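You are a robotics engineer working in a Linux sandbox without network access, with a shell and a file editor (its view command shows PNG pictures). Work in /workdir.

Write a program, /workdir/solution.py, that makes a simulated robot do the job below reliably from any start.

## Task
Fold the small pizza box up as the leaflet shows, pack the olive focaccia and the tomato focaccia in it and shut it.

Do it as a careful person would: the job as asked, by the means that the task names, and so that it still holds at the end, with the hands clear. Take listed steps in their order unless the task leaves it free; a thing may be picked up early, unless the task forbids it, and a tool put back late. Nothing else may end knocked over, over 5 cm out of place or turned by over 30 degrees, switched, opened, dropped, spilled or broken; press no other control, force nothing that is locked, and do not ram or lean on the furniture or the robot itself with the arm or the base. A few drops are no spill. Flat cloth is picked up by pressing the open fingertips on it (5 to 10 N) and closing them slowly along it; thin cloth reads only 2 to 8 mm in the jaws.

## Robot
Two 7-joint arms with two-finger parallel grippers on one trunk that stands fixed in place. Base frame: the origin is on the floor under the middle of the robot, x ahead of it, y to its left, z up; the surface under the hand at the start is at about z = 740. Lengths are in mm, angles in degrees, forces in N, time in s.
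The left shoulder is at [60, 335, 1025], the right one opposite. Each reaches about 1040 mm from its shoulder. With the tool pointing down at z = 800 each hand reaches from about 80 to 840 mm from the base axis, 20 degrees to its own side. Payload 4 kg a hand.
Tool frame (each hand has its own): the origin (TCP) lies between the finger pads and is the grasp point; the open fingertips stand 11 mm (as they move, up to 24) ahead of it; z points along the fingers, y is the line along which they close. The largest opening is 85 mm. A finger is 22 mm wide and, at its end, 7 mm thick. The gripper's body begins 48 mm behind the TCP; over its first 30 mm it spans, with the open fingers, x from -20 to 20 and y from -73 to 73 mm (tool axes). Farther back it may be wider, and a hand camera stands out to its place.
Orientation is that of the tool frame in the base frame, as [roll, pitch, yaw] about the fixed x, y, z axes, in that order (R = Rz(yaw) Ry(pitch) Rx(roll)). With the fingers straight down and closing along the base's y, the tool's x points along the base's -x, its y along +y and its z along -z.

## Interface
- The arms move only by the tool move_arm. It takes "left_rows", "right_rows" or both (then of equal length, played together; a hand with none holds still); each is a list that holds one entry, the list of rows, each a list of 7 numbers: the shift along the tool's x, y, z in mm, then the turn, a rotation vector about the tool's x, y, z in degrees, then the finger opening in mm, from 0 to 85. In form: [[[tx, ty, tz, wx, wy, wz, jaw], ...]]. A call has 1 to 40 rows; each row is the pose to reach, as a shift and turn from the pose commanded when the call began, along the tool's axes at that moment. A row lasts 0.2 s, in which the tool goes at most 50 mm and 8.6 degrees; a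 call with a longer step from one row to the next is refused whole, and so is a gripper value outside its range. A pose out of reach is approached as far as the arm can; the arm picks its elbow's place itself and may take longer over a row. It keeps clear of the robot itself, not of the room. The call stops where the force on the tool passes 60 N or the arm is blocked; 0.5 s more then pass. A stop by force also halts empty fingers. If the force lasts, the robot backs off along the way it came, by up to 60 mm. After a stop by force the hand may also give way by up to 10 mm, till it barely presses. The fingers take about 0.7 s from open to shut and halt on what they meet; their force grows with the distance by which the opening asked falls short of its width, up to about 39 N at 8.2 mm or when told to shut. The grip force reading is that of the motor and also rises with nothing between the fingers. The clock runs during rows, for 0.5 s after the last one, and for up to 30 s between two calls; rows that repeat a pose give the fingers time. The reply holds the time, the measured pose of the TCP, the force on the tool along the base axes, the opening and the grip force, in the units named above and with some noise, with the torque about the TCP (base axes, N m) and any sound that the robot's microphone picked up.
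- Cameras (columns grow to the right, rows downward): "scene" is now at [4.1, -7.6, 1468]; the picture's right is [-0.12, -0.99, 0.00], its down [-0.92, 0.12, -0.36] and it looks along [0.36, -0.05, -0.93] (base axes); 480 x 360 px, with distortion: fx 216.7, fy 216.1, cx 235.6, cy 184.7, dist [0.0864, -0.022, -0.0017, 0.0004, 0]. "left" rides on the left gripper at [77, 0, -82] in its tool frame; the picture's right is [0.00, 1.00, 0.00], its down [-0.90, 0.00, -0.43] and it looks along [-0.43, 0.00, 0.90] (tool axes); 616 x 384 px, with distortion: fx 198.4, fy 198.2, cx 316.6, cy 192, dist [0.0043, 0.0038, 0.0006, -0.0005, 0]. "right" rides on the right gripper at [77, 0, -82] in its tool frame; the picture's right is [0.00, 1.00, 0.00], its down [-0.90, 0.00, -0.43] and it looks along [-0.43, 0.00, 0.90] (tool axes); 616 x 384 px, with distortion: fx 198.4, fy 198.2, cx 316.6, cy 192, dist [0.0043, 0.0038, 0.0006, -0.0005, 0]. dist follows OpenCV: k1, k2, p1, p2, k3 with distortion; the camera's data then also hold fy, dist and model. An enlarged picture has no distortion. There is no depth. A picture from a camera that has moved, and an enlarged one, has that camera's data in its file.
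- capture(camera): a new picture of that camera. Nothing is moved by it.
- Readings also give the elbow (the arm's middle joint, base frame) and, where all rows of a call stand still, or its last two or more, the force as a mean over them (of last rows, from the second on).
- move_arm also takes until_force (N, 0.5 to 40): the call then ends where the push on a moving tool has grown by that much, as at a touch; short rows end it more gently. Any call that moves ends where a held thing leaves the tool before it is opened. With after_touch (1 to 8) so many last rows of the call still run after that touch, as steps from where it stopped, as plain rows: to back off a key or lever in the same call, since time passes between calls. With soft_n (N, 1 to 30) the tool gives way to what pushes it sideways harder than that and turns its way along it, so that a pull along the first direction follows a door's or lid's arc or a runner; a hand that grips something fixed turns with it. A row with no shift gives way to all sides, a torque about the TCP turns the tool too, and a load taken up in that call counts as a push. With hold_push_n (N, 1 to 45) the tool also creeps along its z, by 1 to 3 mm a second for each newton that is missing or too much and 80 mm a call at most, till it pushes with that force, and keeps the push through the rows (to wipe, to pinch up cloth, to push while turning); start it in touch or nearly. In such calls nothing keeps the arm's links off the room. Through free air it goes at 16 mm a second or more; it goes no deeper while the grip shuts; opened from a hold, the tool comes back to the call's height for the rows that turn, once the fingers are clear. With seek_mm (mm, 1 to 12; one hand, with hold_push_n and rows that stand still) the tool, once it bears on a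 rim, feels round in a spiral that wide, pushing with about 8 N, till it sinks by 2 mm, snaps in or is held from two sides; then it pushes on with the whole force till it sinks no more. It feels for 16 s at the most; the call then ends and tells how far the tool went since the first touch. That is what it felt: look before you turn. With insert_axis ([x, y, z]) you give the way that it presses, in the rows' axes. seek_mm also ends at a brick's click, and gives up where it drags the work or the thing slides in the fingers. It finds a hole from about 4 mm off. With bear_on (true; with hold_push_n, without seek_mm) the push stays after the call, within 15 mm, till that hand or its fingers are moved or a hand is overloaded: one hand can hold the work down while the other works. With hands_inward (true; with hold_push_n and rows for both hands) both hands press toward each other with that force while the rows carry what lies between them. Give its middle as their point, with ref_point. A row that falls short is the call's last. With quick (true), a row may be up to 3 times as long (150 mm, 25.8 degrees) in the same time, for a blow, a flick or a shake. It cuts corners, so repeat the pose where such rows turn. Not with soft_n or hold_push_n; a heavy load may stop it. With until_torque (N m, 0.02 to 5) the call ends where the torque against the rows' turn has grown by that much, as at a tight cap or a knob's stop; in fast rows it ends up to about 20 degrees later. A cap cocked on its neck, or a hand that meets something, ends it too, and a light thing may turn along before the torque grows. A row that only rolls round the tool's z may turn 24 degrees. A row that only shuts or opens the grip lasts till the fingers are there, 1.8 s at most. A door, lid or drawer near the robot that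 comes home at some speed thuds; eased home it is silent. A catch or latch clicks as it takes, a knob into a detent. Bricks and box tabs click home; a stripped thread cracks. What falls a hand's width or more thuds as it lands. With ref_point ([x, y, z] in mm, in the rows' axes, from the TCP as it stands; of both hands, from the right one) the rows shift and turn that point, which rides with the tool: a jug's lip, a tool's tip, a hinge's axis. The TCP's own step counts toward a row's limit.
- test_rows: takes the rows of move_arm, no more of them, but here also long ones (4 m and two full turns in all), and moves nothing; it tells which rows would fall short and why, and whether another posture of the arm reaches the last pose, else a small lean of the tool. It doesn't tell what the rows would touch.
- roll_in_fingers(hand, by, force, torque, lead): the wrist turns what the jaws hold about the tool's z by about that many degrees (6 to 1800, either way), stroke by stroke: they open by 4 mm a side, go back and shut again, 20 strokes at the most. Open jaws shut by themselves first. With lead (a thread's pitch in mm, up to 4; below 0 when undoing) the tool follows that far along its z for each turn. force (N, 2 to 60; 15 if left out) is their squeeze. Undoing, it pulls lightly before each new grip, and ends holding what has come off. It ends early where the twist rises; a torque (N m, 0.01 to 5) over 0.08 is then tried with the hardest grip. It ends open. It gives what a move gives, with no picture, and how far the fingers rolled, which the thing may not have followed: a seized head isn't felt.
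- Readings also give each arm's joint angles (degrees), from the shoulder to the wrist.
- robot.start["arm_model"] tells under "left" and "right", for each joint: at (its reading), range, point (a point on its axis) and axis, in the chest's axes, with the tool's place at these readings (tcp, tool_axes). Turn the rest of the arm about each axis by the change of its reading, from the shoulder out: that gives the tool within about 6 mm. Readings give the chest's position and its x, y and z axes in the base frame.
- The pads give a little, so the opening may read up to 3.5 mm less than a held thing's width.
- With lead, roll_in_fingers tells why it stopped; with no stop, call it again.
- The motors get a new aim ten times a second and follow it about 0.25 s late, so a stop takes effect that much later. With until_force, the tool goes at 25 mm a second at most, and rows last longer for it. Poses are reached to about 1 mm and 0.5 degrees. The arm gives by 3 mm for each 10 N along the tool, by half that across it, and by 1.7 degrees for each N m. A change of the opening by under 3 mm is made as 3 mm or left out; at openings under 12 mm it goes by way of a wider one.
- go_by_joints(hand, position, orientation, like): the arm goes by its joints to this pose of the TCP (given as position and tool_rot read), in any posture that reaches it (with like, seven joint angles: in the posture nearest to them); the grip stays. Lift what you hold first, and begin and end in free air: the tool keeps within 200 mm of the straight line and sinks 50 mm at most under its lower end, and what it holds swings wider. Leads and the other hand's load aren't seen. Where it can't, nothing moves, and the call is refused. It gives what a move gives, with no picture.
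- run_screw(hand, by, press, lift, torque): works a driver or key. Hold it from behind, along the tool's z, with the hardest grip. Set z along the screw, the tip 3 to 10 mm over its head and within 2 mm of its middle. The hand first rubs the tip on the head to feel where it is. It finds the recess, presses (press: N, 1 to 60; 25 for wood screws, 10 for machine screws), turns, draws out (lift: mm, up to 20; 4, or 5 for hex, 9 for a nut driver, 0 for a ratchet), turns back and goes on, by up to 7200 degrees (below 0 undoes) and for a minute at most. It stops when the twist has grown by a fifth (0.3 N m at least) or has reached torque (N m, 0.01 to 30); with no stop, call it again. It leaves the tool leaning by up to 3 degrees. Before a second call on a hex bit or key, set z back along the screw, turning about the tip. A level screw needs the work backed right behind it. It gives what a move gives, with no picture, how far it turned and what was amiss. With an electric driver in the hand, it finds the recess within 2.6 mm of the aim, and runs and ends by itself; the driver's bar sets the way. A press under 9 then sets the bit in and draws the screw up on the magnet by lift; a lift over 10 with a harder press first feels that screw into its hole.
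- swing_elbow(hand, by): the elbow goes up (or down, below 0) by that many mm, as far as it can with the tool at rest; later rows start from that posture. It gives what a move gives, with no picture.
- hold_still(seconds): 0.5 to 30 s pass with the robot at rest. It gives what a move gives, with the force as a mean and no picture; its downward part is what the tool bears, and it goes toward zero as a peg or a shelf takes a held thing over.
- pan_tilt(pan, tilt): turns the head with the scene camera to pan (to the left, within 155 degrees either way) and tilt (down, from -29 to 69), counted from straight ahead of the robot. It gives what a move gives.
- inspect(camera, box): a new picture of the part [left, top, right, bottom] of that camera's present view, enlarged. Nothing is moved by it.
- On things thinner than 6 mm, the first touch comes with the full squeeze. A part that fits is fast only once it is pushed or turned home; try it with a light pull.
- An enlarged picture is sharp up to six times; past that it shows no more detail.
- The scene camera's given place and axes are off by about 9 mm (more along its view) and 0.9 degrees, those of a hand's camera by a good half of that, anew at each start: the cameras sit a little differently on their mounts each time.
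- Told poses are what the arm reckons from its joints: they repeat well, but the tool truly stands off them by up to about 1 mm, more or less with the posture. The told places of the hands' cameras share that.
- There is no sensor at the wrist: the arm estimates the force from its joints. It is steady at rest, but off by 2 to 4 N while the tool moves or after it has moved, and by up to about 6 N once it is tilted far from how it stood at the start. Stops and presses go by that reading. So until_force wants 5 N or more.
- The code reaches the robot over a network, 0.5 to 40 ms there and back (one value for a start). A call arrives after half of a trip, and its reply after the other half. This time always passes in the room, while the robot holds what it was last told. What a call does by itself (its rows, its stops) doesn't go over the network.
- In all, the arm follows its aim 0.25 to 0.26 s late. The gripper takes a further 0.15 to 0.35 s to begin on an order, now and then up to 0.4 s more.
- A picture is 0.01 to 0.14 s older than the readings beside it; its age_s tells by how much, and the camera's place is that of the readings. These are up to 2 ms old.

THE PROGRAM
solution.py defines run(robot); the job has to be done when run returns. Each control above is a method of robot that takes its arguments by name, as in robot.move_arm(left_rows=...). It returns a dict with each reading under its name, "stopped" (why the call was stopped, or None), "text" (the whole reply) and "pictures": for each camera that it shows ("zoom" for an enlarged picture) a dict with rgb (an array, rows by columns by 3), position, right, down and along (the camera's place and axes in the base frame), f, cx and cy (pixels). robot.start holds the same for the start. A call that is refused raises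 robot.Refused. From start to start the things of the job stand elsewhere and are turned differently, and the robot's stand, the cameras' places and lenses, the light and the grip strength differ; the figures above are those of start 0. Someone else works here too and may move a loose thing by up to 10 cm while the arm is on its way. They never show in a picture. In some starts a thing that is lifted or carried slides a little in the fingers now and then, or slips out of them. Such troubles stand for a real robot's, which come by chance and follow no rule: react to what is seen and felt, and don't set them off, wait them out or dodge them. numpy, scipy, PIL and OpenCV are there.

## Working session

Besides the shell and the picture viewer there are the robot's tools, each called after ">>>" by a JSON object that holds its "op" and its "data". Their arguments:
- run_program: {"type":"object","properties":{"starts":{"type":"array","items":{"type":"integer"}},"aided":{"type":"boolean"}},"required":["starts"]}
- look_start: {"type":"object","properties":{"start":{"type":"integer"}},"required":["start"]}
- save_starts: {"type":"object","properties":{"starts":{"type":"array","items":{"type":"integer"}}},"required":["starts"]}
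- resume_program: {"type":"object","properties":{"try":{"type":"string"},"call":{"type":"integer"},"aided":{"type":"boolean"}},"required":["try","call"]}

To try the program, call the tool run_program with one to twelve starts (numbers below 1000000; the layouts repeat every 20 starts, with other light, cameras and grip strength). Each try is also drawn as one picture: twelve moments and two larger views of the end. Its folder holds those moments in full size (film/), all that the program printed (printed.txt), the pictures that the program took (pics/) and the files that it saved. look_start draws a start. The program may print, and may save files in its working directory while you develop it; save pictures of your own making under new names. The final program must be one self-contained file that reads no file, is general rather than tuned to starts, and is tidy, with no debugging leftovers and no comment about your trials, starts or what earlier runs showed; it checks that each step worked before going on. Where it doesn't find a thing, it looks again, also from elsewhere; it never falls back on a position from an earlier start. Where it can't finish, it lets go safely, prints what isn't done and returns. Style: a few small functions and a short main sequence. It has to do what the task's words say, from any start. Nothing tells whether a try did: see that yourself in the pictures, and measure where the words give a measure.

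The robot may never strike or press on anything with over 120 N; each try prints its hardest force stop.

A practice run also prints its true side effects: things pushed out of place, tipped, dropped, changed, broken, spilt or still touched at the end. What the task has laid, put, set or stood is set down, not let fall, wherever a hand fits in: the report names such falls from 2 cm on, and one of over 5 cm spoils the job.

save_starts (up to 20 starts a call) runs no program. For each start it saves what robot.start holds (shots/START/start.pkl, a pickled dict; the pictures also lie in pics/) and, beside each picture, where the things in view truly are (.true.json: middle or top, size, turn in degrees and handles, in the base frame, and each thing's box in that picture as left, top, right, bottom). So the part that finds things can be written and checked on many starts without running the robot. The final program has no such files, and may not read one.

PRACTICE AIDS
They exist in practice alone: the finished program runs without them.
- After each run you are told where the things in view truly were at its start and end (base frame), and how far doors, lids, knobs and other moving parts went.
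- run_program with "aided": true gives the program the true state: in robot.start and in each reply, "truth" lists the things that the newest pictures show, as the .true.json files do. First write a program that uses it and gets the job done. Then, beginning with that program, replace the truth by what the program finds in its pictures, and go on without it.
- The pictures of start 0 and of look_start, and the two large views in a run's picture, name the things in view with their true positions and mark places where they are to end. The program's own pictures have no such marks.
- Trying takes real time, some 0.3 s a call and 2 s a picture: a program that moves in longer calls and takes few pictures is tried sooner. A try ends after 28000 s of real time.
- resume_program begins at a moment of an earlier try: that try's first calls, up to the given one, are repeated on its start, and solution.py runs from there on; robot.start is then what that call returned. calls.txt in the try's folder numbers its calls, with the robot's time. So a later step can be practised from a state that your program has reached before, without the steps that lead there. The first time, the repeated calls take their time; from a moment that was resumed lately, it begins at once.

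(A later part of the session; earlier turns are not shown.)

```bash
cd /workdir; cat src/a_geom.py src/b_arms.py
```

```text
"""Fold the small pizza box, pack the two focaccias in it and shut it.

Box frame: origin on the table under the middle of the base, X toward the right side, Y toward the lid.
A waypoint is a pair (tool pose, finger opening).
Folded card springs back by about half, so panels that must stand alone are creased well past square.
"""
import contextlib
import re

import cv2
import numpy as np
from scipy import ndimage
from scipy.optimize import least_squares
from scipy.spatial.transform import Rotation
from scipy.stats import siegelslopes

TABLE = 740.
CARD = 3.
FOCACCIA_HEIGHT = 19.
HANDS = ('left', 'right')
SIDE = {-1: 'left', 1: 'right'}
OTHER = {'left': 'right', 'right': 'left'}
SHOULDER = {'left': np.array([60., 335., 1025.]), 'right': np.array([60., -335., 1025.])}
BASE = np.eye(4)


class Snag(Exception):
    """A step did not go as planned."""


# ---------------------------------------------------------------- geometry

def sin(degrees):
    return np.sin(np.radians(degrees))


def cos(degrees):
    return np.cos(np.radians(degrees))


def unit(vector):
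    return np.asarray(vector, float) / np.linalg.norm(vector)


def spin(axis, degrees):
    return Rotation.from_rotvec(unit(axis) * np.radians(degrees)).as_matrix()


def pose(position, rotation=np.eye(3)):
    matrix = np.eye(4)
    matrix[:3, :3], matrix[:3, 3] = rotation, position
    return matrix


def planar(x, y, yaw, z=0.):
    return pose([x, y, z], spin([0, 0, 1], yaw))


def place_of(frame):
    """The x, y and yaw of a frame that lies flat."""
    return np.array([*frame[:2, 3], np.degrees(np.arctan2(frame[1, 0], frame[0, 0]))])


def change_to(frame, place):
    """The shift and the shortest turn that bring a flat frame to a place."""
    change = place - place_of(frame)
    return np.array([*change[:2], (change[2] + 180) % 360 - 180])


def apply(frame, points):
    return np.asarray(points, float) @ frame[:3, :3].T + frame[:3, 3]


def carried(places, points):
    """Where the points of a thing lie, for each of an array of its places (x, y, yaw) on the table."""
    x, y, yaw = np.moveaxis(places[..., None, :], -1, 0)
    u, v, z = np.transpose(points)[:3]
    return np.stack([x + u * cos(yaw) - v * sin(yaw), y + u * sin(yaw) + v * cos(yaw), TABLE + z + 0 * x], -1)


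def grid(*axes):
    return np.stack(np.meshgrid(*axes), -1).reshape(-1, len(axes))


def mirrored(half):
    return half + [(-x, y) for x, y in reversed(half)]


# Panel: (parent, point of the hinge, direction away from the hinge, outline), as the blank lies flat.
PANELS = {
    'base': (None, (0, 0), (1, 0), mirrored([(89, -81), (89, 82)])),
    'front wall': ('base', (0, -81), (0, -1), mirrored([(90.5, -81), (90.5, -130)])),
    'wall top': ('front wall', (0, -130), (0, -1), mirrored([(87, -130), (87, -137)])),
    'inner wall': ('wall top', (0, -137), (0, -1), mirrored([(87, -137), (83.5, -185), (66, -188)])),
    'back wall': ('base', (0, 82), (0, 1), mirrored([(90.5, 82), (90.5, 131)])),
    'lid': ('back wall', (0, 131), (0, 1), mirrored([(84.5, 131), (84.5, 284)])),
    'lid flap': ('lid', (0, 284), (0, 1), mirrored([(79.5, 284), (67.5, 324.5)])),
}
PANELS.update({
    f'{side} {name}': (parent.format(side), (s * hinge[0], hinge[1]), (s * away[0], away[1]),
                       [(s * x, y) for x, y in outline])
    for s, side in SIDE.items() for name, parent, hinge, away, outline in (
        ('side', 'base', (89, 0), (1, 0), [(89, -78), (138.5, -78), (138.5, 78.5), (89, 78.5)]),
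        ('front ear', '{} side', (0, -78), (0, -1),
         [(92, -78), (136.5, -78), (136.5, -118), (127.5, -137.5), (92, -137.5)]),
        ('back ear', '{} side', (0, 78.5), (0, 1),
         [(92.5, 78.5), (136, 78.5), (136, 114), (126, 134.5), (92.5, 134.5)]),
        ('lid wing', 'lid', (84.5, 0), (1, 0),
         [(84.5, 137), (91, 138), (98.5, 142), (109.5, 153), (117.5, 165), (125.3, 182), (125.3, 261), (84.5, 277)]))})


def slabs(box, folds):
    """The corners of both faces of every panel, for a box frame and the angles of its creases."""
    frames, corners = {None: box}, []
    for name, (parent, hinge, away, outline) in PANELS.items():
        pivot = np.array([*hinge, CARD / 2])
        frames[name] = frames[parent] @ pose(pivot, spin([away[1], -away[0], 0], folds.get(name, 0))) @ pose(-pivot)
        corners.append(apply(frames[name], [[(x, y, z) for x, y in outline] for z in (0, CARD)]))
    return corners


def lid_point(wall, lid, along, inward=0.):
    """A point of the lid in the box frame, for the angles of the back wall and the lid."""
    slope = wall + lid
    return np.array([0, 82 + 49 * cos(wall) + along * cos(slope) - inward * sin(slope),
                     CARD / 2 + 49 * sin(wall) + along * sin(slope) + inward * cos(slope)])


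# ---------------------------------------------------------------- moving

DOWN = np.diag([1., -1., -1.])
# The camera's bearing is kept within a full turn from this one, so that the wrist never winds past its stop.
LEAST_BEARING = {'left': -220., 'right': -140.}
CLEAR_HEIGHT = TABLE + 140


def lean(toward, degrees, camera):
    """A tool rotation: fingers down, the wrist leaning toward one (x, y) direction, the camera toward another."""
    z = -unit([*toward, 0]) * sin(degrees) - [0, 0, cos(degrees)]
    x = unit([*camera, 0] - z * (z[:2] @ camera))
    return np.column_stack([x, np.cross(z, x), z])


def tip(jaw):
    """How far the fingertips stand ahead of the TCP."""
    return np.sqrt(57 ** 2 - (jaw / 2 - 5.5) ** 2) - 32.7


def tips_at(frame, rotation, jaw, point, offset=(0, 0)):
    """The waypoint that puts the middle of the fingertips, offset along the tool's x and y, at a point of a frame."""
    return frame @ pose(point - rotation @ [*offset, tip(jaw)], rotation), jaw


def pad_at(frame, rotation, jaw, point, toward):
    """The waypoint that puts the end of the pad that lies toward an (x, y) direction at a point of a frame."""
    return tips_at(frame, rotation, jaw, point, (0, np.sign(rotation[:2, 1] @ toward) * jaw / 2))


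def shifted(waypoint, shift):
    return pose(shift) @ waypoint[0], waypoint[1]


def with_jaw(waypoint, jaw):
    return waypoint[0], jaw


def to_coordinates(hand, tool):
    """Position, tilt from straight down (a rotation vector) and the camera's bearing, in mm and degrees."""
    axis = np.cross([0, 0, -1], tool[:3, 2])
    tilt = axis / max(np.linalg.norm(axis), 1e-9) * np.degrees(np.arctan2(np.linalg.norm(axis), -tool[2, 2]))
    x, y, _ = Rotation.from_rotvec(-tilt, degrees=True).apply(tool[:3, 0].copy())
    least = LEAST_BEARING[hand]
    return np.array([*tool[:3, 3], *tilt[:2], (np.degrees(np.arctan2(y, x)) - least) % 360 + least])


def from_coordinates(values):
    tilt = Rotation.from_rotvec([*values[3:5], 0], degrees=True).as_matrix()
    return pose(values[:3], tilt @ spin([0, 0, 1], values[5]) @ DOWN)


def step_between(start, end):
    """The shift and the turn that lead from one tool pose to another, in the axes of the first."""
    change = np.linalg.inv(start) @ end
    return change[:3, 3], Rotation.from_matrix(change[:3, :3]).as_rotvec(degrees=True)


class Arms:
    """Both arms, moved along waypoints."""

    def __init__(self, robot):
        self.robot, self.state = robot, robot.start
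        self.goal = {hand: (self.tool(hand), min(85., self.opening(hand))) for hand in HANDS}

    def tool(self, hand):
        rotation = Rotation.from_euler('xyz', self.state[f'{hand}_tool_rot'], degrees=True)
        return pose(self.state[f'{hand}_position'], rotation.as_matrix())

    def force(self, hand):
        return np.array(self.state[f'{hand}_contact_force'])

    def opening(self, hand):
        return float(self.state[f'{hand}_opening'])

    def lifted(self, hand, height=CLEAR_HEIGHT):
        return shifted(self.goal[hand], [0, 0, max(0, height - self.goal[hand][0][2, 3])])

    def wait(self, seconds):
        self.state = self.robot.hold_still(seconds=seconds)

    def unwind(self):
        """Turn the cameras ahead and the elbows outward: then the wrists can roll and the hands work side by side."""
        for s, hand in SIDE.items():
            self.state = self.robot.go_by_joints(hand=hand, position=[430, -s * 230, 1080], orientation=[180, 0, 0],
                                                 like=[-25, 24, -68, 85, 22, 85, -43])
            self.goal[hand] = self.tool(hand), 85

    def divide(self, ways, step, turn):
        """Cut the waypoints of the hands into rows of at most step mm and turn degrees, played together."""
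        rows, last = [], dict(self.goal)
        for index in range(max(map(len, ways.values()))):
            ends = {hand: way[min(index, len(way) - 1)] for hand, way in ways.items()}
            spans = {hand: (to_coordinates(hand, last[hand][0]), to_coordinates(hand, ends[hand][0])) for hand in ways}
            count = int(np.ceil(max(max(np.linalg.norm((b - a)[:3]) / step, np.linalg.norm((b - a)[3:]) / turn, .1)
                                    for a, b in spans.values()) - 1e-6))
            rows += [{hand: (from_coordinates(a + (b - a) * k / count), ends[hand][1]) for hand, (a, b) in spans.items()}
                     for k in range(1, count + 1)]
            last = ends
        return rows

    def send(self, rows):
        """Play as many rows as fit into one call; returns their number."""
        steps = {hand: [] for hand in rows[0]}
        for row in rows[:40]:
            moves = {hand: step_between(self.goal[hand][0], tool) for hand, (tool, _) in row.items()}
            if max(np.linalg.norm(turn) for _, turn in moves.values()) > 160:
                break
            for hand, (shift, turn) in moves.items():
                steps[hand].append([float(value) for value in (*shift, *turn, row[hand][1])])
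        self.state = self.robot.move_arm(**{f'{hand}_rows': [rows] for hand, rows in steps.items()})
        count = min(map(len, steps.values()))
        self.goal.update(rows[count - 1])
        return count

    def go(self, ways, step=45., turn=8., carrying=False):
        """Move the hands along their waypoints; a stop or a pose out of reach is a snag."""
        rows = self.divide(ways, step, turn)
        while rows:
            count = self.send(rows)
            stop, short = self.state['stopped'], re.search(r'.*short by.*', self.state['text'])
            if not stop and not short:
                rows = rows[count:]
                continue
            meant = dict(self.goal)
            self.goal.update({hand: (self.tool(hand), meant[hand][1]) for hand in (HANDS if stop else ways)})
            if carrying or 'held thing left' not in (stop or ''):
                raise Snag(stop or short[0])
            # Card that only lay against both fingers also counts as held.
            rest = rows[int(re.search(r'row (\d+)', stop)[1]) - 1:]
            rows = self.divide({hand: [row.get(hand, meant[hand]) for row in rest] for hand in HANDS}, step, turn)

    def move(self, hand, way, **options):
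        self.go({hand: way}, **options)

    def let_go(self):
        """Open the hands a little and lift them; the one that presses hardest goes last, as the card may spring."""
        for hand in sorted(HANDS, key=lambda hand: self.force(hand)[2]):
            loose = self.tool(hand), min(85, self.opening(hand) + 12)
            with contextlib.suppress(Snag):
                self.move(hand, [loose] * 4 + [shifted(loose, [0, 0, 70])], step=15)

    def press(self, hand, hold, force, bias=(0, 0, 0)):
        """Press on the card at hold(height), using the give of the arm; returns how far the fingers carried it."""
        def sunk(depth):
            to_shoulder = unit((SHOULDER[hand] - hold(5)[0][:3, 3]) * [1, 1, 0])
            return shifted(hold(5), to_shoulder * depth / 4 - [0, 0, depth])

        self.move(hand, [hold(8), sunk(10)], step=7)
        depth = np.clip(10 * force / max(self.force(hand)[2], 8), 6, 28)
        self.move(hand, [shifted(sunk(depth), bias)], step=5)
        return (self.tool(hand) - hold(5)[0])[:3, 3] * [1, 1, 0]
```

```bash
cd /workdir; cat src/c_vision.py src/d_plan.py
```

```text
# ---------------------------------------------------------------- seeing

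CELL = 4.
MAP_CORNER, MAP_SHAPE = np.array([-100., -600.]), (330, 380)


def map_points(z):
    """The base-frame points of the table map, at height z."""
    x, y = np.indices(MAP_SHAPE) * CELL + MAP_CORNER[:, None, None]
    return np.dstack([x, y, np.full_like(x, z)])


def fill(shape, polygons):
    """A mask of the convex hulls of point sets given as (column, row)."""
    mask = np.zeros(shape, np.uint8)
    for points in polygons:
        cv2.fillConvexPoly(mask, cv2.convexHull(np.int32(np.round(points.reshape(-1, 2) * 16))), 1, shift=4)
    return mask


def sample(image, pixels):
    return ndimage.map_coordinates(image, [pixels[..., 1], pixels[..., 0]], order=1)


class View:
    """A picture, with its colours measured against the white of the table."""

    def __init__(self, picture, mount=BASE):
        self.told = pose(picture['position'], np.column_stack([picture[k] for k in ('right', 'down', 'along')]))
        self.frame = self.told @ mount
        self.lens = np.array([[picture['f'], 0, picture['cx']], [0, picture.get('fy', picture['f']), picture['cy']],
                              [0, 0, 1]])
        rgb = cv2.undistort(np.asarray(picture['rgb']), self.lens, np.array(picture.get('dist', [0.] * 5)))
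        rgb = cv2.GaussianBlur(rgb.astype(np.float32), (0, 0), .7) + 2
        rgb /= np.median(rgb[rgb[..., 2] >= np.percentile(rgb[..., 2], 80)], axis=0)
        self.light = rgb[..., 0]
        self.brown = np.log(rgb[..., 0] / rgb[..., 2])
        self.red = np.log(rgb[..., 0] / rgb[..., 1])
        self.clear = ndimage.minimum_filter(self.light, 3) > .22
        # +1 on card, -1 on the bare table, 0 where a finger or something dark is in the way.
        self.card = np.clip(self.brown / .15 - 1.4, -1, 1) * self.clear

    def project(self, points, frame=None):
        seen = apply(np.linalg.inv(self.frame if frame is None else frame), points) @ self.lens.T
        return seen[..., :2] / np.maximum(seen[..., 2:], 1)

    def silhouette(self, corners):
        return fill(self.card.shape, [self.project(slab) for slab in corners])

    def shadow(self, points):
        """Where points appear on the table, in cells of the table map as (column, row)."""
        eye = self.frame[:3, 3]
        on_table = eye + (points - eye) * (eye[2] - TABLE) / (eye[2] - points[..., 2:])
        return ((on_table[..., :2] - MAP_CORNER) / CELL)[..., ::-1]

    def on_map(self, image, z=TABLE):
        return sample(image.astype(np.float32), self.project(map_points(z)))


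def search_box(views, box, folds, reach, turns):
    """The place within reach of box, turned by one of turns, where its silhouette covers the most card."""
    maps = [view.on_map(view.card * (view.brown < .62)) for view in views]
    shifts = np.hypot(*(np.indices(MAP_SHAPE) - np.array(MAP_SHAPE)[:, None, None] // 2)) * CELL
    found = []
    for turn in turns:
        corners, score = slabs(box @ planar(0, 0, turn), folds), 0
        for view, card in zip(views, maps):
            inside = fill(MAP_SHAPE, [view.shadow(slab) for slab in corners])
            pattern = 2. * inside - cv2.dilate(inside, np.ones((13, 13)))
            score = score + cv2.filter2D(card, -1, pattern, borderType=cv2.BORDER_CONSTANT)
        cell = np.unravel_index(np.argmax(np.where(shifts <= reach, score, -np.inf)), MAP_SHAPE)
        found.append((score[cell], turn, *((cell - np.array(MAP_SHAPE) // 2) * CELL)))
    _, turn, dx, dy = max(found)
    return pose([dx, dy, 0]) @ box @ planar(0, 0, turn)


def outline_points(view, corners):
    """Points on the edges of the silhouette, with the outward direction in the picture at each."""
    points, normals = [], []
    for slab in corners:
        middle = view.project(slab.mean(axis=(0, 1)))
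        for start, end in zip(slab.swapaxes(0, 1), np.roll(slab, -1, 1).swapaxes(0, 1)):
            count = int(np.linalg.norm(end[0] - start[0]) / 6)
            first, last = view.project([start[0], end[0]])
            normal = unit((last - first)[::-1] * [1, -1] + 1e-9)
            normal *= np.sign(normal @ (first - middle))
            face = np.argmax(view.project((start + end) / 2) @ normal)
            points += list(np.linspace(start[face], end[face], count + 2)[1:-1])
            normals += [normal] * count
    points, normals = np.array(points), np.array(normals)
    ahead = view.project(points)[:, None] + normals[:, None] * np.array([2.5, 4, 6])[:, None]
    free = sample(view.silhouette(corners), ahead).max(axis=1) == 0
    return points[free], normals[free]


def find_edges(view, corners, reach):
    """Outline points, their normals and the pixels within reach where the card really ends."""
    points, normals = outline_points(view, corners)
    offsets = np.arange(-reach - 3, reach + 3.1, .5)
    lines = view.project(points)[:, None] + normals[:, None] * offsets[:, None]
    brown = sample(np.minimum(view.brown, .45), lines)
    drop = -ndimage.gaussian_filter1d(brown, 2, order=1)
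    rows, peak = np.arange(len(points)), 6 + np.argmax(drop[:, 6:-6], axis=1)
    before, at, after = (drop[rows, peak + k] for k in (-1, 0, 1))
    exact = offsets[peak] + .25 * (before - after) / np.minimum(before - 2 * at + after, -1e-6)
    clear = sample(view.clear.astype(np.float32), lines)
    good = ((brown[rows, peak - 6] > .28) & (brown[rows, peak + 6] < .2) & (at >= np.maximum(before, after))
            & (clear[rows, peak - 6] * clear[rows, peak + 6] > .99))
    return points[good], normals[good], (view.project(points) + normals * exact[:, None])[good]


def nudge(values):
    return pose(values[:3], Rotation.from_rotvec(values[3:], degrees=True).as_matrix())


def fit_box(views, box, folds, cameras=()):
    """Refine the box frame on its edges; returns it with the share of its outline that agrees.

    cameras lists groups of views taken by one camera, whose seat on its mount is then fitted as well.
    """
    for reach in (12, 6, 3):
        edges = [find_edges(view, slabs(box, folds), reach) for view in views]

        def frames(values):
            seats = {view: nudge(seat) for seat, group in zip(values[3:].reshape(-1, 6), cameras) for view in group}
            return [view.told @ seats[view] if view in seats else view.frame for view in views]

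        def misses(values):
            moved = box @ planar(*values[:3]) @ np.linalg.inv(box)
            gaps = [np.sum((view.project(apply(moved, points), frame) - pixels) * normals, axis=1)
                    for view, frame, (points, normals, pixels) in zip(views, frames(values), edges)]
            return np.concatenate([*gaps, values[:3] / 100, (values[3:].reshape(-1, 2, 3) * [[.15], [1]]).ravel()])

        fit = least_squares(misses, np.zeros(3 + 6 * len(cameras)), loss='cauchy', f_scale=reach / 4)
        box = box @ planar(*fit.x[:3])
        for view, frame in zip(views, frames(fit.x)):
            view.frame = frame
    return box, np.sum(abs(fit.fun) < 1.5) / sum(len(outline_points(view, slabs(box, folds))[0]) for view in views)


def read_fold(views, box, folds, name, angles):
    """The one of angles at which the named crease makes the silhouette fit the pictures best."""
    def score(angle):
        corners = slabs(box, {**folds, name: angle})
        return sum(np.sum(view.card * view.silhouette(corners)) for view in views) - abs(angle - folds.get(name, 0)) / 4
    return max(angles, key=score)


def patches(mask, smallest, largest):
    """The cells of each connected patch of a mask whose size lies between the limits."""
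    labels, count = ndimage.label(mask)
    sizes = np.bincount(labels.ravel(), minlength=count + 1)
    return [labels == k for k in range(1, count + 1) if smallest <= sizes[k] <= largest]


def find_table_edge(view):
    """A frame on the near edge of the table, its x pointing onto the table."""
    white = view.on_map(view.clear & (view.brown < .2) & (view.light > .55)) > .5
    white = ndimage.binary_opening(white, np.ones((10, 1)))
    x, y = map_points(TABLE)[:, 0, 0], map_points(TABLE)[0, :, 1]
    first = x[np.argmax(white & (x > 150)[:, None], axis=0)]
    usable = (first > 160) & (first < 420) & (y > -450) & (y < 550)
    slope, offset = siegelslopes(first[usable], y[usable])
    return planar(offset, 0, -np.degrees(np.arctan(slope)), TABLE)


def depth_on_table(edge, points):
    return apply(np.linalg.inv(edge), points)[..., 0]


# Spots on the leaflet, across from its middle and up from its lower edge: on the drawings, and between them.
DRAWN = [(-175, 62), (-140, 62), (-65, 55), (10, 55), (-28, 80), (-28, 30), (100, 28), (100, 72), (150, 28), (150, 72),
         (-165, 130), (-65, 130), (40, 145), (135, 145), (-165, 215), (-130, 240), (-65, 215), (70, 245)]
PLAIN = [(-100, 60), (45, 55), (74, 55), (178, 28), (178, 72), (-157, 5), (-28, 3), (125, 2), (-100, 125), (0, 125),
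         (-60, 92), (10, 92), (125, 98), (-100, 205), (0, 205), (-180, 175)]


def find_leaflet(view, edge):
    """The frame at the middle of the lower edge of the leaflet, which leans back by 27 degrees, or None."""
    places = grid(np.arange(160, 600, 8) + edge[0, 3], np.arange(-700, 900, 8), np.arange(-123, -56, 3))
    ink = np.clip(view.brown, 0, .6) * ndimage.gaussian_filter(view.light > .15, 1, output=float)
    drawn, plain = (sample(ink, view.project(carried(places, [(u, w * sin(27), w * cos(27)) for u, w in spots]))).mean(-1)
                    for spots in (DRAWN, PLAIN))
    best = np.argmax(drawn - 1.5 * plain)
    return planar(*places[best], TABLE) if drawn[best] - 1.5 * plain[best] > .17 else None


def find_focaccias(view, top, around, reach):
    """Frames (Y lengthwise) of the focaccias near a point whose tops lie at that height, the reddest last."""
    steps = np.arange(-reach, reach, 1.5)
    points = np.dstack(np.broadcast_arrays(around[0] + steps[:, None], around[1] + steps, top))
    brown, light, red = (sample(image, view.project(points)) for image in (view.brown, view.light, view.red))
    crust = ndimage.binary_opening(ndimage.binary_fill_holes((brown > .68) & (light > .5)), np.ones((5, 5)))
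    found = []
    for patch in sorted(patches(crust, 1400, 3800), key=lambda patch: np.percentile(red[patch], 95)):
        middle, size, turn = cv2.minAreaRect(np.float32(points[patch][:, :2]))
        if 36 < min(size) < 70 and 92 < max(size) < 135:
            found.append(planar(*middle, turn if size[0] < size[1] else turn + 90, top))
    return found


# ---------------------------------------------------------------- making room

ARM_REACH = 735.
# Balls that cover a hand and its camera, as (x, y, z, radius) in the tool frame.
HAND_BALLS = np.array([(77, -28, -82, 24), (77, 28, -82, 24), (0, -38, -65, 32), (0, 38, -65, 32), (0, 0, -130, 50),
                       (0, 0, -210, 50), (0, 0, -310, 50)], float)


def footprint(folds):
    """Points round the outside of the box."""
    corners = np.concatenate([slab[0] for slab in slabs(BASE, folds)])
    hull = cv2.convexHull(np.float32(corners[:, :2]))[:, 0]
    return np.array([(x, y, 0) for start, end in zip(hull, np.roll(hull, -1, 0))
                     for x, y in np.linspace(start, end, 2 + int(np.linalg.norm(end - start) / 30))[1:]])


class Room:
    """What stands round the box: the table's edge, the leaflet and anything else that is not white."""

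    def __init__(self, view, edge, leaflet, corners):
        self.edge, self.leaflet = edge, leaflet
        own = cv2.dilate(fill(MAP_SHAPE, [view.shadow(slab) for slab in corners]), np.ones((5, 5)))
        clutter = (view.on_map(view.card) > .3) & (own == 0) & (depth_on_table(edge, map_points(TABLE)) > 20)
        self.distance = CELL * ndimage.distance_transform_edt(~ndimage.binary_opening(clutter, np.ones((5, 5))))

    def clearance(self, points):
        cells = ((points[..., :2] - MAP_CORNER) / CELL)[..., ::-1]
        gap = np.hypot(sample(self.distance, cells), 3 * np.maximum(points[..., 2] - TABLE - 30, 0))
        if self.leaflet is None:
            return gap
        x, y, z = np.moveaxis(apply(np.linalg.inv(self.leaflet), points), -1, 0)
        beyond = np.stack([abs(x) - 210, np.maximum(z * sin(27) - y * cos(27), y - 193), z - 265])
        return np.minimum(gap, np.linalg.norm(np.maximum(beyond, 0), axis=0) + np.minimum(beyond.max(axis=0), 0))

    def margins(self, places, folds, poses, supports):
        """The spare room, in mm, of the box, the hands at their poses, the arms' reach and the points to be borne."""
        spare = [self.clearance(carried(places, footprint(folds))),
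                 depth_on_table(self.edge, carried(places, supports))]
        for hand, (tool, jaw) in poses:
            balls = np.vstack([[(0, side * jaw / 2, tip(jaw) - 15, 17) for side in (-1, 1)], HAND_BALLS])
            centres = carried(places, apply(tool, balls[:, :3]))
            spare += [self.clearance(centres) - balls[:, 3], centres[..., 0] - balls[:, 3] - 95,
                      2 * (ARM_REACH - np.linalg.norm(centres[:, -1:] - SHOULDER[hand], axis=-1))]
        return np.array([part.min(axis=-1) for part in spare])

    def discomfort(self, places, *work):
        return np.sum(np.maximum(30 - self.margins(places, *work), 0) ** 3, axis=0) / 100 + abs(places[:, 2] + 90)

    def best_place(self, box, *work):
        """The place (x, y, yaw) of the box that leaves the hands most room for the work."""
        places = grid(np.arange(340, 580, 8), np.arange(0, 360, 8), np.arange(-102, -77, 4))
        travel = np.linalg.norm(places[:, :2] - box[:2, 3], axis=1)
        return places[np.argmin(self.discomfort(places, *work) + travel / 20)]

    def next_place(self, box, folds, goal):
        """The end of the next straight stroke on a roomy way to the goal; where it is tight, strokes are short."""
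        cell, start = np.array([12., 12., 3.]), goal - change_to(box, goal)
        first = np.floor(np.minimum(start - goal, 0) / cell) - [10, 10, 3]
        shape = np.int32(np.maximum(start - goal, 0) / cell - first) + [11, 11, 4]
        places = goal + (np.stack(np.indices(shape), -1) + first) * cell
        spare = np.minimum(self.clearance(carried(places, footprint(folds))).min(axis=-1),
                           depth_on_table(self.edge, carried(places, [(0, 0, 0)]))[..., 0] - 60)
        toll = (np.maximum(24 - spare, 0) / 6) ** 2
        steps = np.linalg.norm(np.indices((3, 3, 3)) - 1, axis=0)
        to_go = np.where(np.all(places == goal, axis=-1), 0, 1e6)
        for _ in range(80):
            to_go = np.minimum(to_go, toll / 2 + ndimage.grey_erosion(to_go + toll / 2, structure=-steps))
        strokes = (places - start) / cell
        lines = [np.moveaxis((start - goal) / cell - first + strokes * share, -1, 0) for share in (.1, .3, .5, .7, .9)]
        tolls = np.mean([ndimage.map_coordinates(toll, line, order=1) for line in lines], axis=0)
        cost = .85 * (np.linalg.norm(strokes, axis=-1) + abs(strokes).max(axis=-1) * tolls) + to_go
        stray = np.linalg.norm(strokes * [1.2, 1.2, 2], axis=-1)
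        cost[(stray > np.clip(spare, 12, 26)) | ((stray < 2) & (to_go > 0))] = np.inf
        return places[np.unravel_index(np.argmin(cost), shape)]


def side_work():
    """The outermost hand poses of folding the sides, the ears and the front wall, and the points to be borne."""
    poses = [('right', tips_at(BASE, lean([0, -1], 5, [-1, 0]), 50, [0, -170, 0])),
             ('right', tips_at(BASE, lean([0, -1], 33, [-1, 0]), 85, [0, -45, 60]))]
    for s, hand in SIDE.items():
        poses += [(hand, tips_at(BASE, lean([s, 0], degrees, camera), jaw, [s * x, y, z]))
                  for degrees, camera, jaw, x, y, z in ((5, [0, 1], 50, 122, 0, 0), (24, [0, 1], 50, 45, 0, 15),
                                                        (3, [s, 0], 0, 128, 112, 18), (3, [s, 0], 0, 128, -112, 18),
                                                        (3, [s, 0], 0, 73, 116, 140), (3, [s, 0], 0, 50, 92, 18))]
    return poses, [(0, -190, 0)]


def lid_work():
    """The same for folding and shutting the lid."""
    poses = [('left', tips_at(BASE, lean([0, 1], 5, [-1, 0]), 50, [-25, 309, z])) for z in (0, 140)]
    poses += [('left', tips_at(BASE, lean([-1, 0], 15, [-1, 0]), 80, [-10, 284, 14])),
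              ('right', tips_at(BASE, lean([0, -1], 6, [0, -1]), 30, [0, -114, 85]))]
    for s, hand in SIDE.items():
        poses += [(hand, tips_at(BASE, lean([s, 0], degrees, camera), jaw, [s * x, 222, z]))
                  for degrees, camera, jaw, x, z in ((5, [0, 1], 50, 109, 0), (24, [0, 1], 50, 45, 15),
                                                     (22, [s, 0], 70, 10, 0), (5, [0, 1], 50, 88, 140))]
    return poses, [(0, -75, 0)]
```

```bash
cd /workdir; cat src/e_job.py src/f_fold.py
```

```text
# ---------------------------------------------------------------- finding and placing the box

class Job:
    """The robot, with what it knows of the box and of the room round it."""

    def __init__(self, robot):
        self.robot, self.arms = robot, Arms(robot)
        self.mounts = dict.fromkeys(('scene', *HANDS), BASE)
        self.box, self.folds, self.room = None, {}, None

    def view(self, camera):
        return View(self.robot.capture(camera=camera)['pictures'][camera], self.mounts[camera])

    def views_from_above(self, ahead=False):
        """Both hand cameras look straight down on the box, turned toward each other or ahead."""
        ways = {}
        for s, hand in SIDE.items():
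            camera = np.array([1, 0] if ahead else [0, s])
            spot = apply(self.box, [0, 70, 223]) + [0, -s * 110, 0] - np.array([*camera, 0]) * 35
            ways[hand] = [self.arms.lifted(hand)] + [(pose(spot, lean(-camera, 25, camera)), 85)] * 2
        self.arms.go(ways)
        return [self.view(hand) for hand in HANDS]

    def look(self, meant=()):
        """Find the box again and read the creases that were meant to reach the given angles."""
        self.folds.update(meant)
        for ahead in (False, True, False):
            views = self.views_from_above(ahead)
            self.box = search_box(views, self.box, self.folds, 130, range(-24, 25, 6))
            for _ in range(2):
                self.box, share = fit_box(views, self.box, self.folds)
                for name in meant:
                    self.folds[name] = read_fold(views, self.box, self.folds, name, range(0, 125, 2))
            if share > .4:
                return
        raise Snag('the box is not seen clearly')

    def hold_down(self, helper, hold, force, worker, start, bias=(0, 0, 0)):
        """Bring the worker to start(25) while the helper presses the card on the table."""
        self.arms.go({hand: [self.arms.lifted(hand), at(120), at(25)] for hand, at in ((worker, start), (helper, hold))})
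        self.box = pose(self.arms.press(helper, hold, force, self.box[:3, :3] @ bias)) @ self.box


def find_blank(job):
    """Find the flat blank, and measure on it how the three cameras sit on their mounts."""
    job.arms.unwind()
    for pan in (8, -15, 30):
        job.robot.pan_tilt(pan=pan, tilt=60)
        job.box = search_box([job.view('scene')], planar(500, 0, 0, TABLE), {}, 450, range(-180, 180, 5))
        cameras = [*zip(job.views_from_above(ahead=True), job.views_from_above()), [job.view('scene')]]
        views = [view for group in cameras for view in group]
        job.box = search_box(views[:4], job.box, {}, 130, range(-6, 7, 3))
        job.box, share = fit_box(views, job.box, {}, cameras)
        if share > .5:
            job.mounts = {name: np.linalg.inv(view.told) @ view.frame for name, (view, *_) in zip((*HANDS, 'scene'), cameras)}
            return
    raise Snag('the flat box is not found')


def survey(job):
    """Map what stands round the box."""
    view = job.view('scene')
    edge = find_table_edge(view)
    leaflet = find_leaflet(view, edge)
    if leaflet is None:
        job.views_from_above(ahead=True)
        leaflet = find_leaflet(job.view('scene'), edge)
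    job.room = Room(view, edge, leaflet, slabs(job.box, job.folds))


def drag_blank(job, place):
    """Slide the flat blank under a fingertip of each hand; it lags behind them, most of all in turning."""
    start, change = place_of(job.box), change_to(job.box, place) * [1.12, 1.12, 1.2]

    def tips(s, share, z):
        spot = [0, 20, z] + spin([0, 0, 1], -start[2] - change[2] / 2) @ [0, -s * 114, 0]
        rotation = spin([0, 0, 1], change[2] * (share - .5)) @ lean([0, -s], 12, [0, s])
        return tips_at(BASE, rotation, 0, apply(planar(*start + change * share, TABLE), spot))

    for step, stops in ((45, [(0, 100), (0, 20)]), (7, [(0, 8), (0, -1)]),
                        (14, [(share, -1) for share in np.linspace(0, 1, 7)[1:]] + [(1, 20)])):
        job.arms.go({hand: [tips(s, *stop) for stop in stops] for s, hand in SIDE.items()}, step=step)
    job.box = planar(*place, TABLE)


def carry_tray(job, place):
    """Slide the box by its locked front wall."""
    def tips(box, z, jaw):
        return tips_at(box, lean([0, -1], 0, [-1, 0]), jaw, [0, -77.5, z])

    start, job.box = job.box, planar(*place, TABLE)
    job.arms.move('right', [tips(start, 130, 40), tips(start, 25, 40)])
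    job.arms.move('right', [with_jaw(tips(start, 25, 9), 0)] * 4)
    job.arms.move('right', [with_jaw(tips(job.box, 26, 9), 0)] * 2, step=20, turn=4)
    job.arms.move('right', [with_jaw(tips(job.box, 26, 9), 40)] * 4 + [tips(job.box, 130, 40)])


def make_room(job, work, shift):
    """Move the box to where the hands have room for the coming work."""
    survey(job)
    for _ in range(16):
        goal = job.room.best_place(job.box, job.folds, *work)
        here, there = job.room.discomfort(np.array([place_of(job.box), goal]), job.folds, *work)
        if here < 1.15 * there + 10 or np.all(abs(change_to(job.box, goal)) < [6, 6, 3]):
            return
        shift(job, job.room.next_place(job.box, job.folds, goal))
        job.look()
    raise Snag('the box does not go to a free place')


# ---------------------------------------------------------------- folding

def holder(job, toward, degrees, camera, jaw, x, y):
    return lambda z: tips_at(job.box, lean(toward, degrees, camera), jaw, [x, y, z])


def crease(job, name, hand, hold, width, top, middle, pause=0):
    """Lift a flat panel by its edge with one finger pad and bend it over to top degrees, or flat beyond 130."""
    arms, now = job.arms, job.folds.get(name, 0)
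    _, pivot, away, _ = PANELS[name]
    hinge = planar(*np.add(pivot, middle), np.degrees(np.arctan2(away[1], away[0])))
    outside, radius = width * cos(now) + 9, .68 * width

    def pad(x, z, degrees=5):
        return pad_at(job.box @ hinge, lean([1, 0], degrees, [0, away[0] or 1]), 50, [x, 0, z], [1, 0])

    def edge(angle, bite, drop):
        return pad(width * cos(angle) - bite, width * sin(angle) - drop)

    def face(angle):
        return pad(radius * cos(angle + 6), 1.5 + radius * sin(angle + 6), np.interp(angle, [90, 135], [8, 24]))

    job.hold_down(OTHER[hand], hold, 35, hand, lambda z: pad(outside, z), [3 * away[0], 3 * away[1], 0])
    if now < 12:
        arms.move(hand, [pad(outside, 6), pad(outside, -3.5)], step=7)
        arms.move(hand, [edge(0, 14, 3.5)], step=5)
        arms.move(hand, [edge(angle, 14, 3.5) for angle in range(4, 45, 4)])
    arms.move(hand, [pad(outside - 1, 22), pad(outside - 1, 2)], step=12)
    arms.move(hand, [pad(outside - 16, 2)] + [edge(angle, 8, width * .29) for angle in range(26, 67, 8) if angle > now]
              + [face(angle) for angle in np.linspace(85, min(top, 138), 6)], step=7)
    if top > 130:
        arms.move(hand, [pad(-radius, 16, 24), pad(-radius, np.interp(top, [147, 172], [0, -4]), 24)], step=3)
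    if pause:
        arms.wait(pause)
    arms.move(hand, [face(min(top, 130)), pad(0, radius, 10), pad(27, radius, 5), pad(28, 75, 5)], step=14)


def fold_side(job, s):
    crease(job, f'{SIDE[s]} side', SIDE[s], holder(job, [-s, 0], 22, [-s, 0], 70, 5 * s, 0), 49.5, 147, (0, 0))


def fold_ears(job, s):
    """Sweep both ears of a side in with the shut fingertips."""
    arms, hand = job.arms, SIDE[s]

    def tips(end, angle, z=18, radius=42):
        return tips_at(job.box, lean([s, 0], 3, [s, 0]), 0,
                       [s * (91 - radius * sin(angle)), end * (78 + radius * cos(angle)), z])

    job.hold_down(OTHER[hand], holder(job, [-s, 0], 25, [-s, 0], 16, -25 * s, 0), 15, hand,
                  lambda z: tips(-1, -47, max(z, 80), 50))
    for end in (-1, 1):
        arms.move(hand, [tips(end, -47, 80, 50), tips(end, -47, 22, 50)], step=25)
        arms.move(hand, [tips(end, angle) for angle in (-20, 0, 25, 50, 75, 100, 126)], step=10)
        arms.move(hand, [tips(end, angle) for angle in (100, 70, 45, 25)] + [tips(end, 25, 80)], step=18)


def front_pad(job, y, z, degrees=5, jaw=50):
    """The outer pad of the right hand, y from the hinge of the front wall."""
    return pad_at(job.box, lean([0, -1], degrees, [-1, 0]), jaw, [0, y - 81, z], [0, -1])


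def curl_front(job):
    """Curl the inner wall up, then push low against it, which breaks the crease of the narrow wall top too."""
    job.hold_down('left', holder(job, [0, 1], 15, [0, 1], 50, 0, 40), 45, 'right',
                  lambda z: front_pad(job, -114, z), (0, -7, 0))
    for step, way in ((7, [(-114, 6), (-114, -3.5)]), (5, [(-90, -3.5)]), (4, [(-88, 12), (-82, 24), (-77, 31)]),
                      (12, [(-112, 24), (-112, 0)]), (6, [(-98, 0), (-93, 6), (-87, 14), (-80, 25), (-70, 34), (-60, 39)]),
                      (8, [(-66, 25), (-68, 7.5)]), (5, [(-42, 7.5)]), (4, [(-28, 7.5)]), (4, [(-28, 11)]),
                      (14, [(-55, 14), (-85, 15), (-85, 70)])):
        job.arms.move('right', [front_pad(job, *stop) for stop in way], step=step)


def raise_front(job):
    """Push the front wall up with the outer pad, until the inner finger hangs over the inner wall."""
    def pad(angle, gap=0, above=0):
        return front_pad(job, np.interp(angle, [0, 45, 88], [9, 5, -4]) - 56 * cos(angle + 6) - gap,
                         56 * sin(angle + 6) - np.interp(angle, [0, 88], [4, 11]) + above,
                         np.interp(angle, [0, 88], [15, 33]), 85)

    first = max(job.folds.get('front wall', 0) - 12, 0)
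    job.hold_down('left', holder(job, [0, 1], 15, [0, 1], 50, 0, 40), 35, 'right',
                  lambda z: pad(first, 35, z - 12), (0, -3, 0))
    job.arms.move('right', [pad(first, 21), pad(first, 15, -1)], step=8)
    job.arms.move('right', [pad(first)], step=5)
    for angles in ((5, 10, 15, 20, 28, 36, 44), (52, 60, 68, 76, 82, 88)):
        job.arms.move('right', [pad(max(angle, first)) for angle in angles], step=8)


def lock_front(job):
    """Close the fingers on the double wall, which drives the tabs of the inner wall into their slots."""
    def pinch(z, degrees, gap, jaw):
        y = min(0, (52 - z) * np.tan(np.radians(degrees))) - 1.5
        return with_jaw(front_pad(job, y, z, degrees, gap), jaw)

    for stop in ((-3, 46, 33, 44), (-9, 42, 18, 40), (-9, 35, 8, 34), (-7, 28, 0, 30)):
        job.arms.move('right', [front_pad(job, *stop)] * 2, step=6)
    for stop in ((22, -12, 30, 30), (22, -12, 22, 22), (22, -12, 16, 10), (22, -6, 13, 5), (22, 0, 9, 0), (22, 5, 9, 0),
                 (22, 0, 9, 0), (12, 0, 9, 0)):
        job.arms.move('right', [pinch(*stop)] * 3, step=6)
    job.arms.move('right', [pinch(12, 0, 9, 30)] * 3 + [pinch(80, 0, 30, 30)], step=20)


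def seat_front(job):
    top = holder(job, [0, -1], 0, [-1, 0], 0, 0, -77.5)
    job.arms.move('right', [top(75)] * 3 + [top(60)], step=15)
    job.arms.move('right', [top(36)], step=6)
    job.arms.move('right', [top(60)], step=12)


def fold_front(job):
    raise_front(job)
    job.folds.update(dict.fromkeys(('wall top', 'inner wall', 'left front ear', 'right front ear'), 90))
    lock_front(job)
    seat_front(job)


def fold_wing(job, s):
    crease(job, f'{SIDE[s]} lid wing', SIDE[s], holder(job, [-s, 0], 22, [-s, 0], 70, -10 * s, 222), 40.8, 172, (0, 222),
           pause=3)


def fold_flap(job):
    """Crease the flap only a little: its spring is what keeps the lid shut."""
    crease(job, 'lid flap', 'left', holder(job, [1, 0], 22, [1, 0], 70, 22, 215), 40.5, 115, (-28, 0))


def tuck_back_ear(job, s):
    """Crease a back ear past square, so that the back wall cannot catch on it."""
    def tips(angle, z=22):
        return tips_at(job.box, lean([s, 0], 3, [0, 1]), 0, [s * (89 - 42 * sin(angle)), 78 + 42 * cos(angle), z])

    job.hold_down(SIDE[-s], holder(job, [-s, 0], 25, [-s, 0], 16, -25 * s, -5), 15, SIDE[s], lambda z: tips(40, z))
    job.arms.move(SIDE[s], [tips(angle) for angle in range(45, 151, 15)], step=10)
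    job.arms.wait(1.5)
    job.arms.move(SIDE[s], [tips(angle) for angle in (125, 100, 75, 55)] + [tips(50, 90)], step=18)
    job.folds[f'{SIDE[s]} back ear'] = 95


def raise_back(job):
    """Pinch the flap and swing the lid up by it, until the back wall stands upright behind its ears."""
    arms = job.arms

    def tips(angle, jaw=0, height=14):
        tilt = .4 * angle - 3
        point = lid_point(angle, min(angle / 4, 12), 153) + [-10, -height * sin(tilt), height * cos(tilt)]
        return tips_at(job.box, spin([1, 0, 0], tilt) @ lean([-1, 0], 15, [-1, 0]), jaw, point)

    for s in (-1, 1):
        tuck_back_ear(job, s)
    job.look()
    first = job.folds.get('back wall', 0)
    job.hold_down('right', holder(job, [.35, -1], 22, [1, 0], 16, 5, 22), 30, 'left', lambda z: tips(first, 80, z - 3))
    arms.move('left', [tips(first)] * 5)
    for last in (35, 90):
        arms.move('left', [tips(angle) for angle in np.arange(first, last + 1, 5)])
        if np.linalg.norm(arms.force('left')) > 12:
            raise Snag('the back wall is caught on an ear')
        first = last
    arms.wait(5)
    arms.move('left', [tips(angle) for angle in range(85, 49, -5)])
    arms.move('left', [with_jaw(tips(50), 60)] * 4 + [tips(50, 60, 70)])
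```

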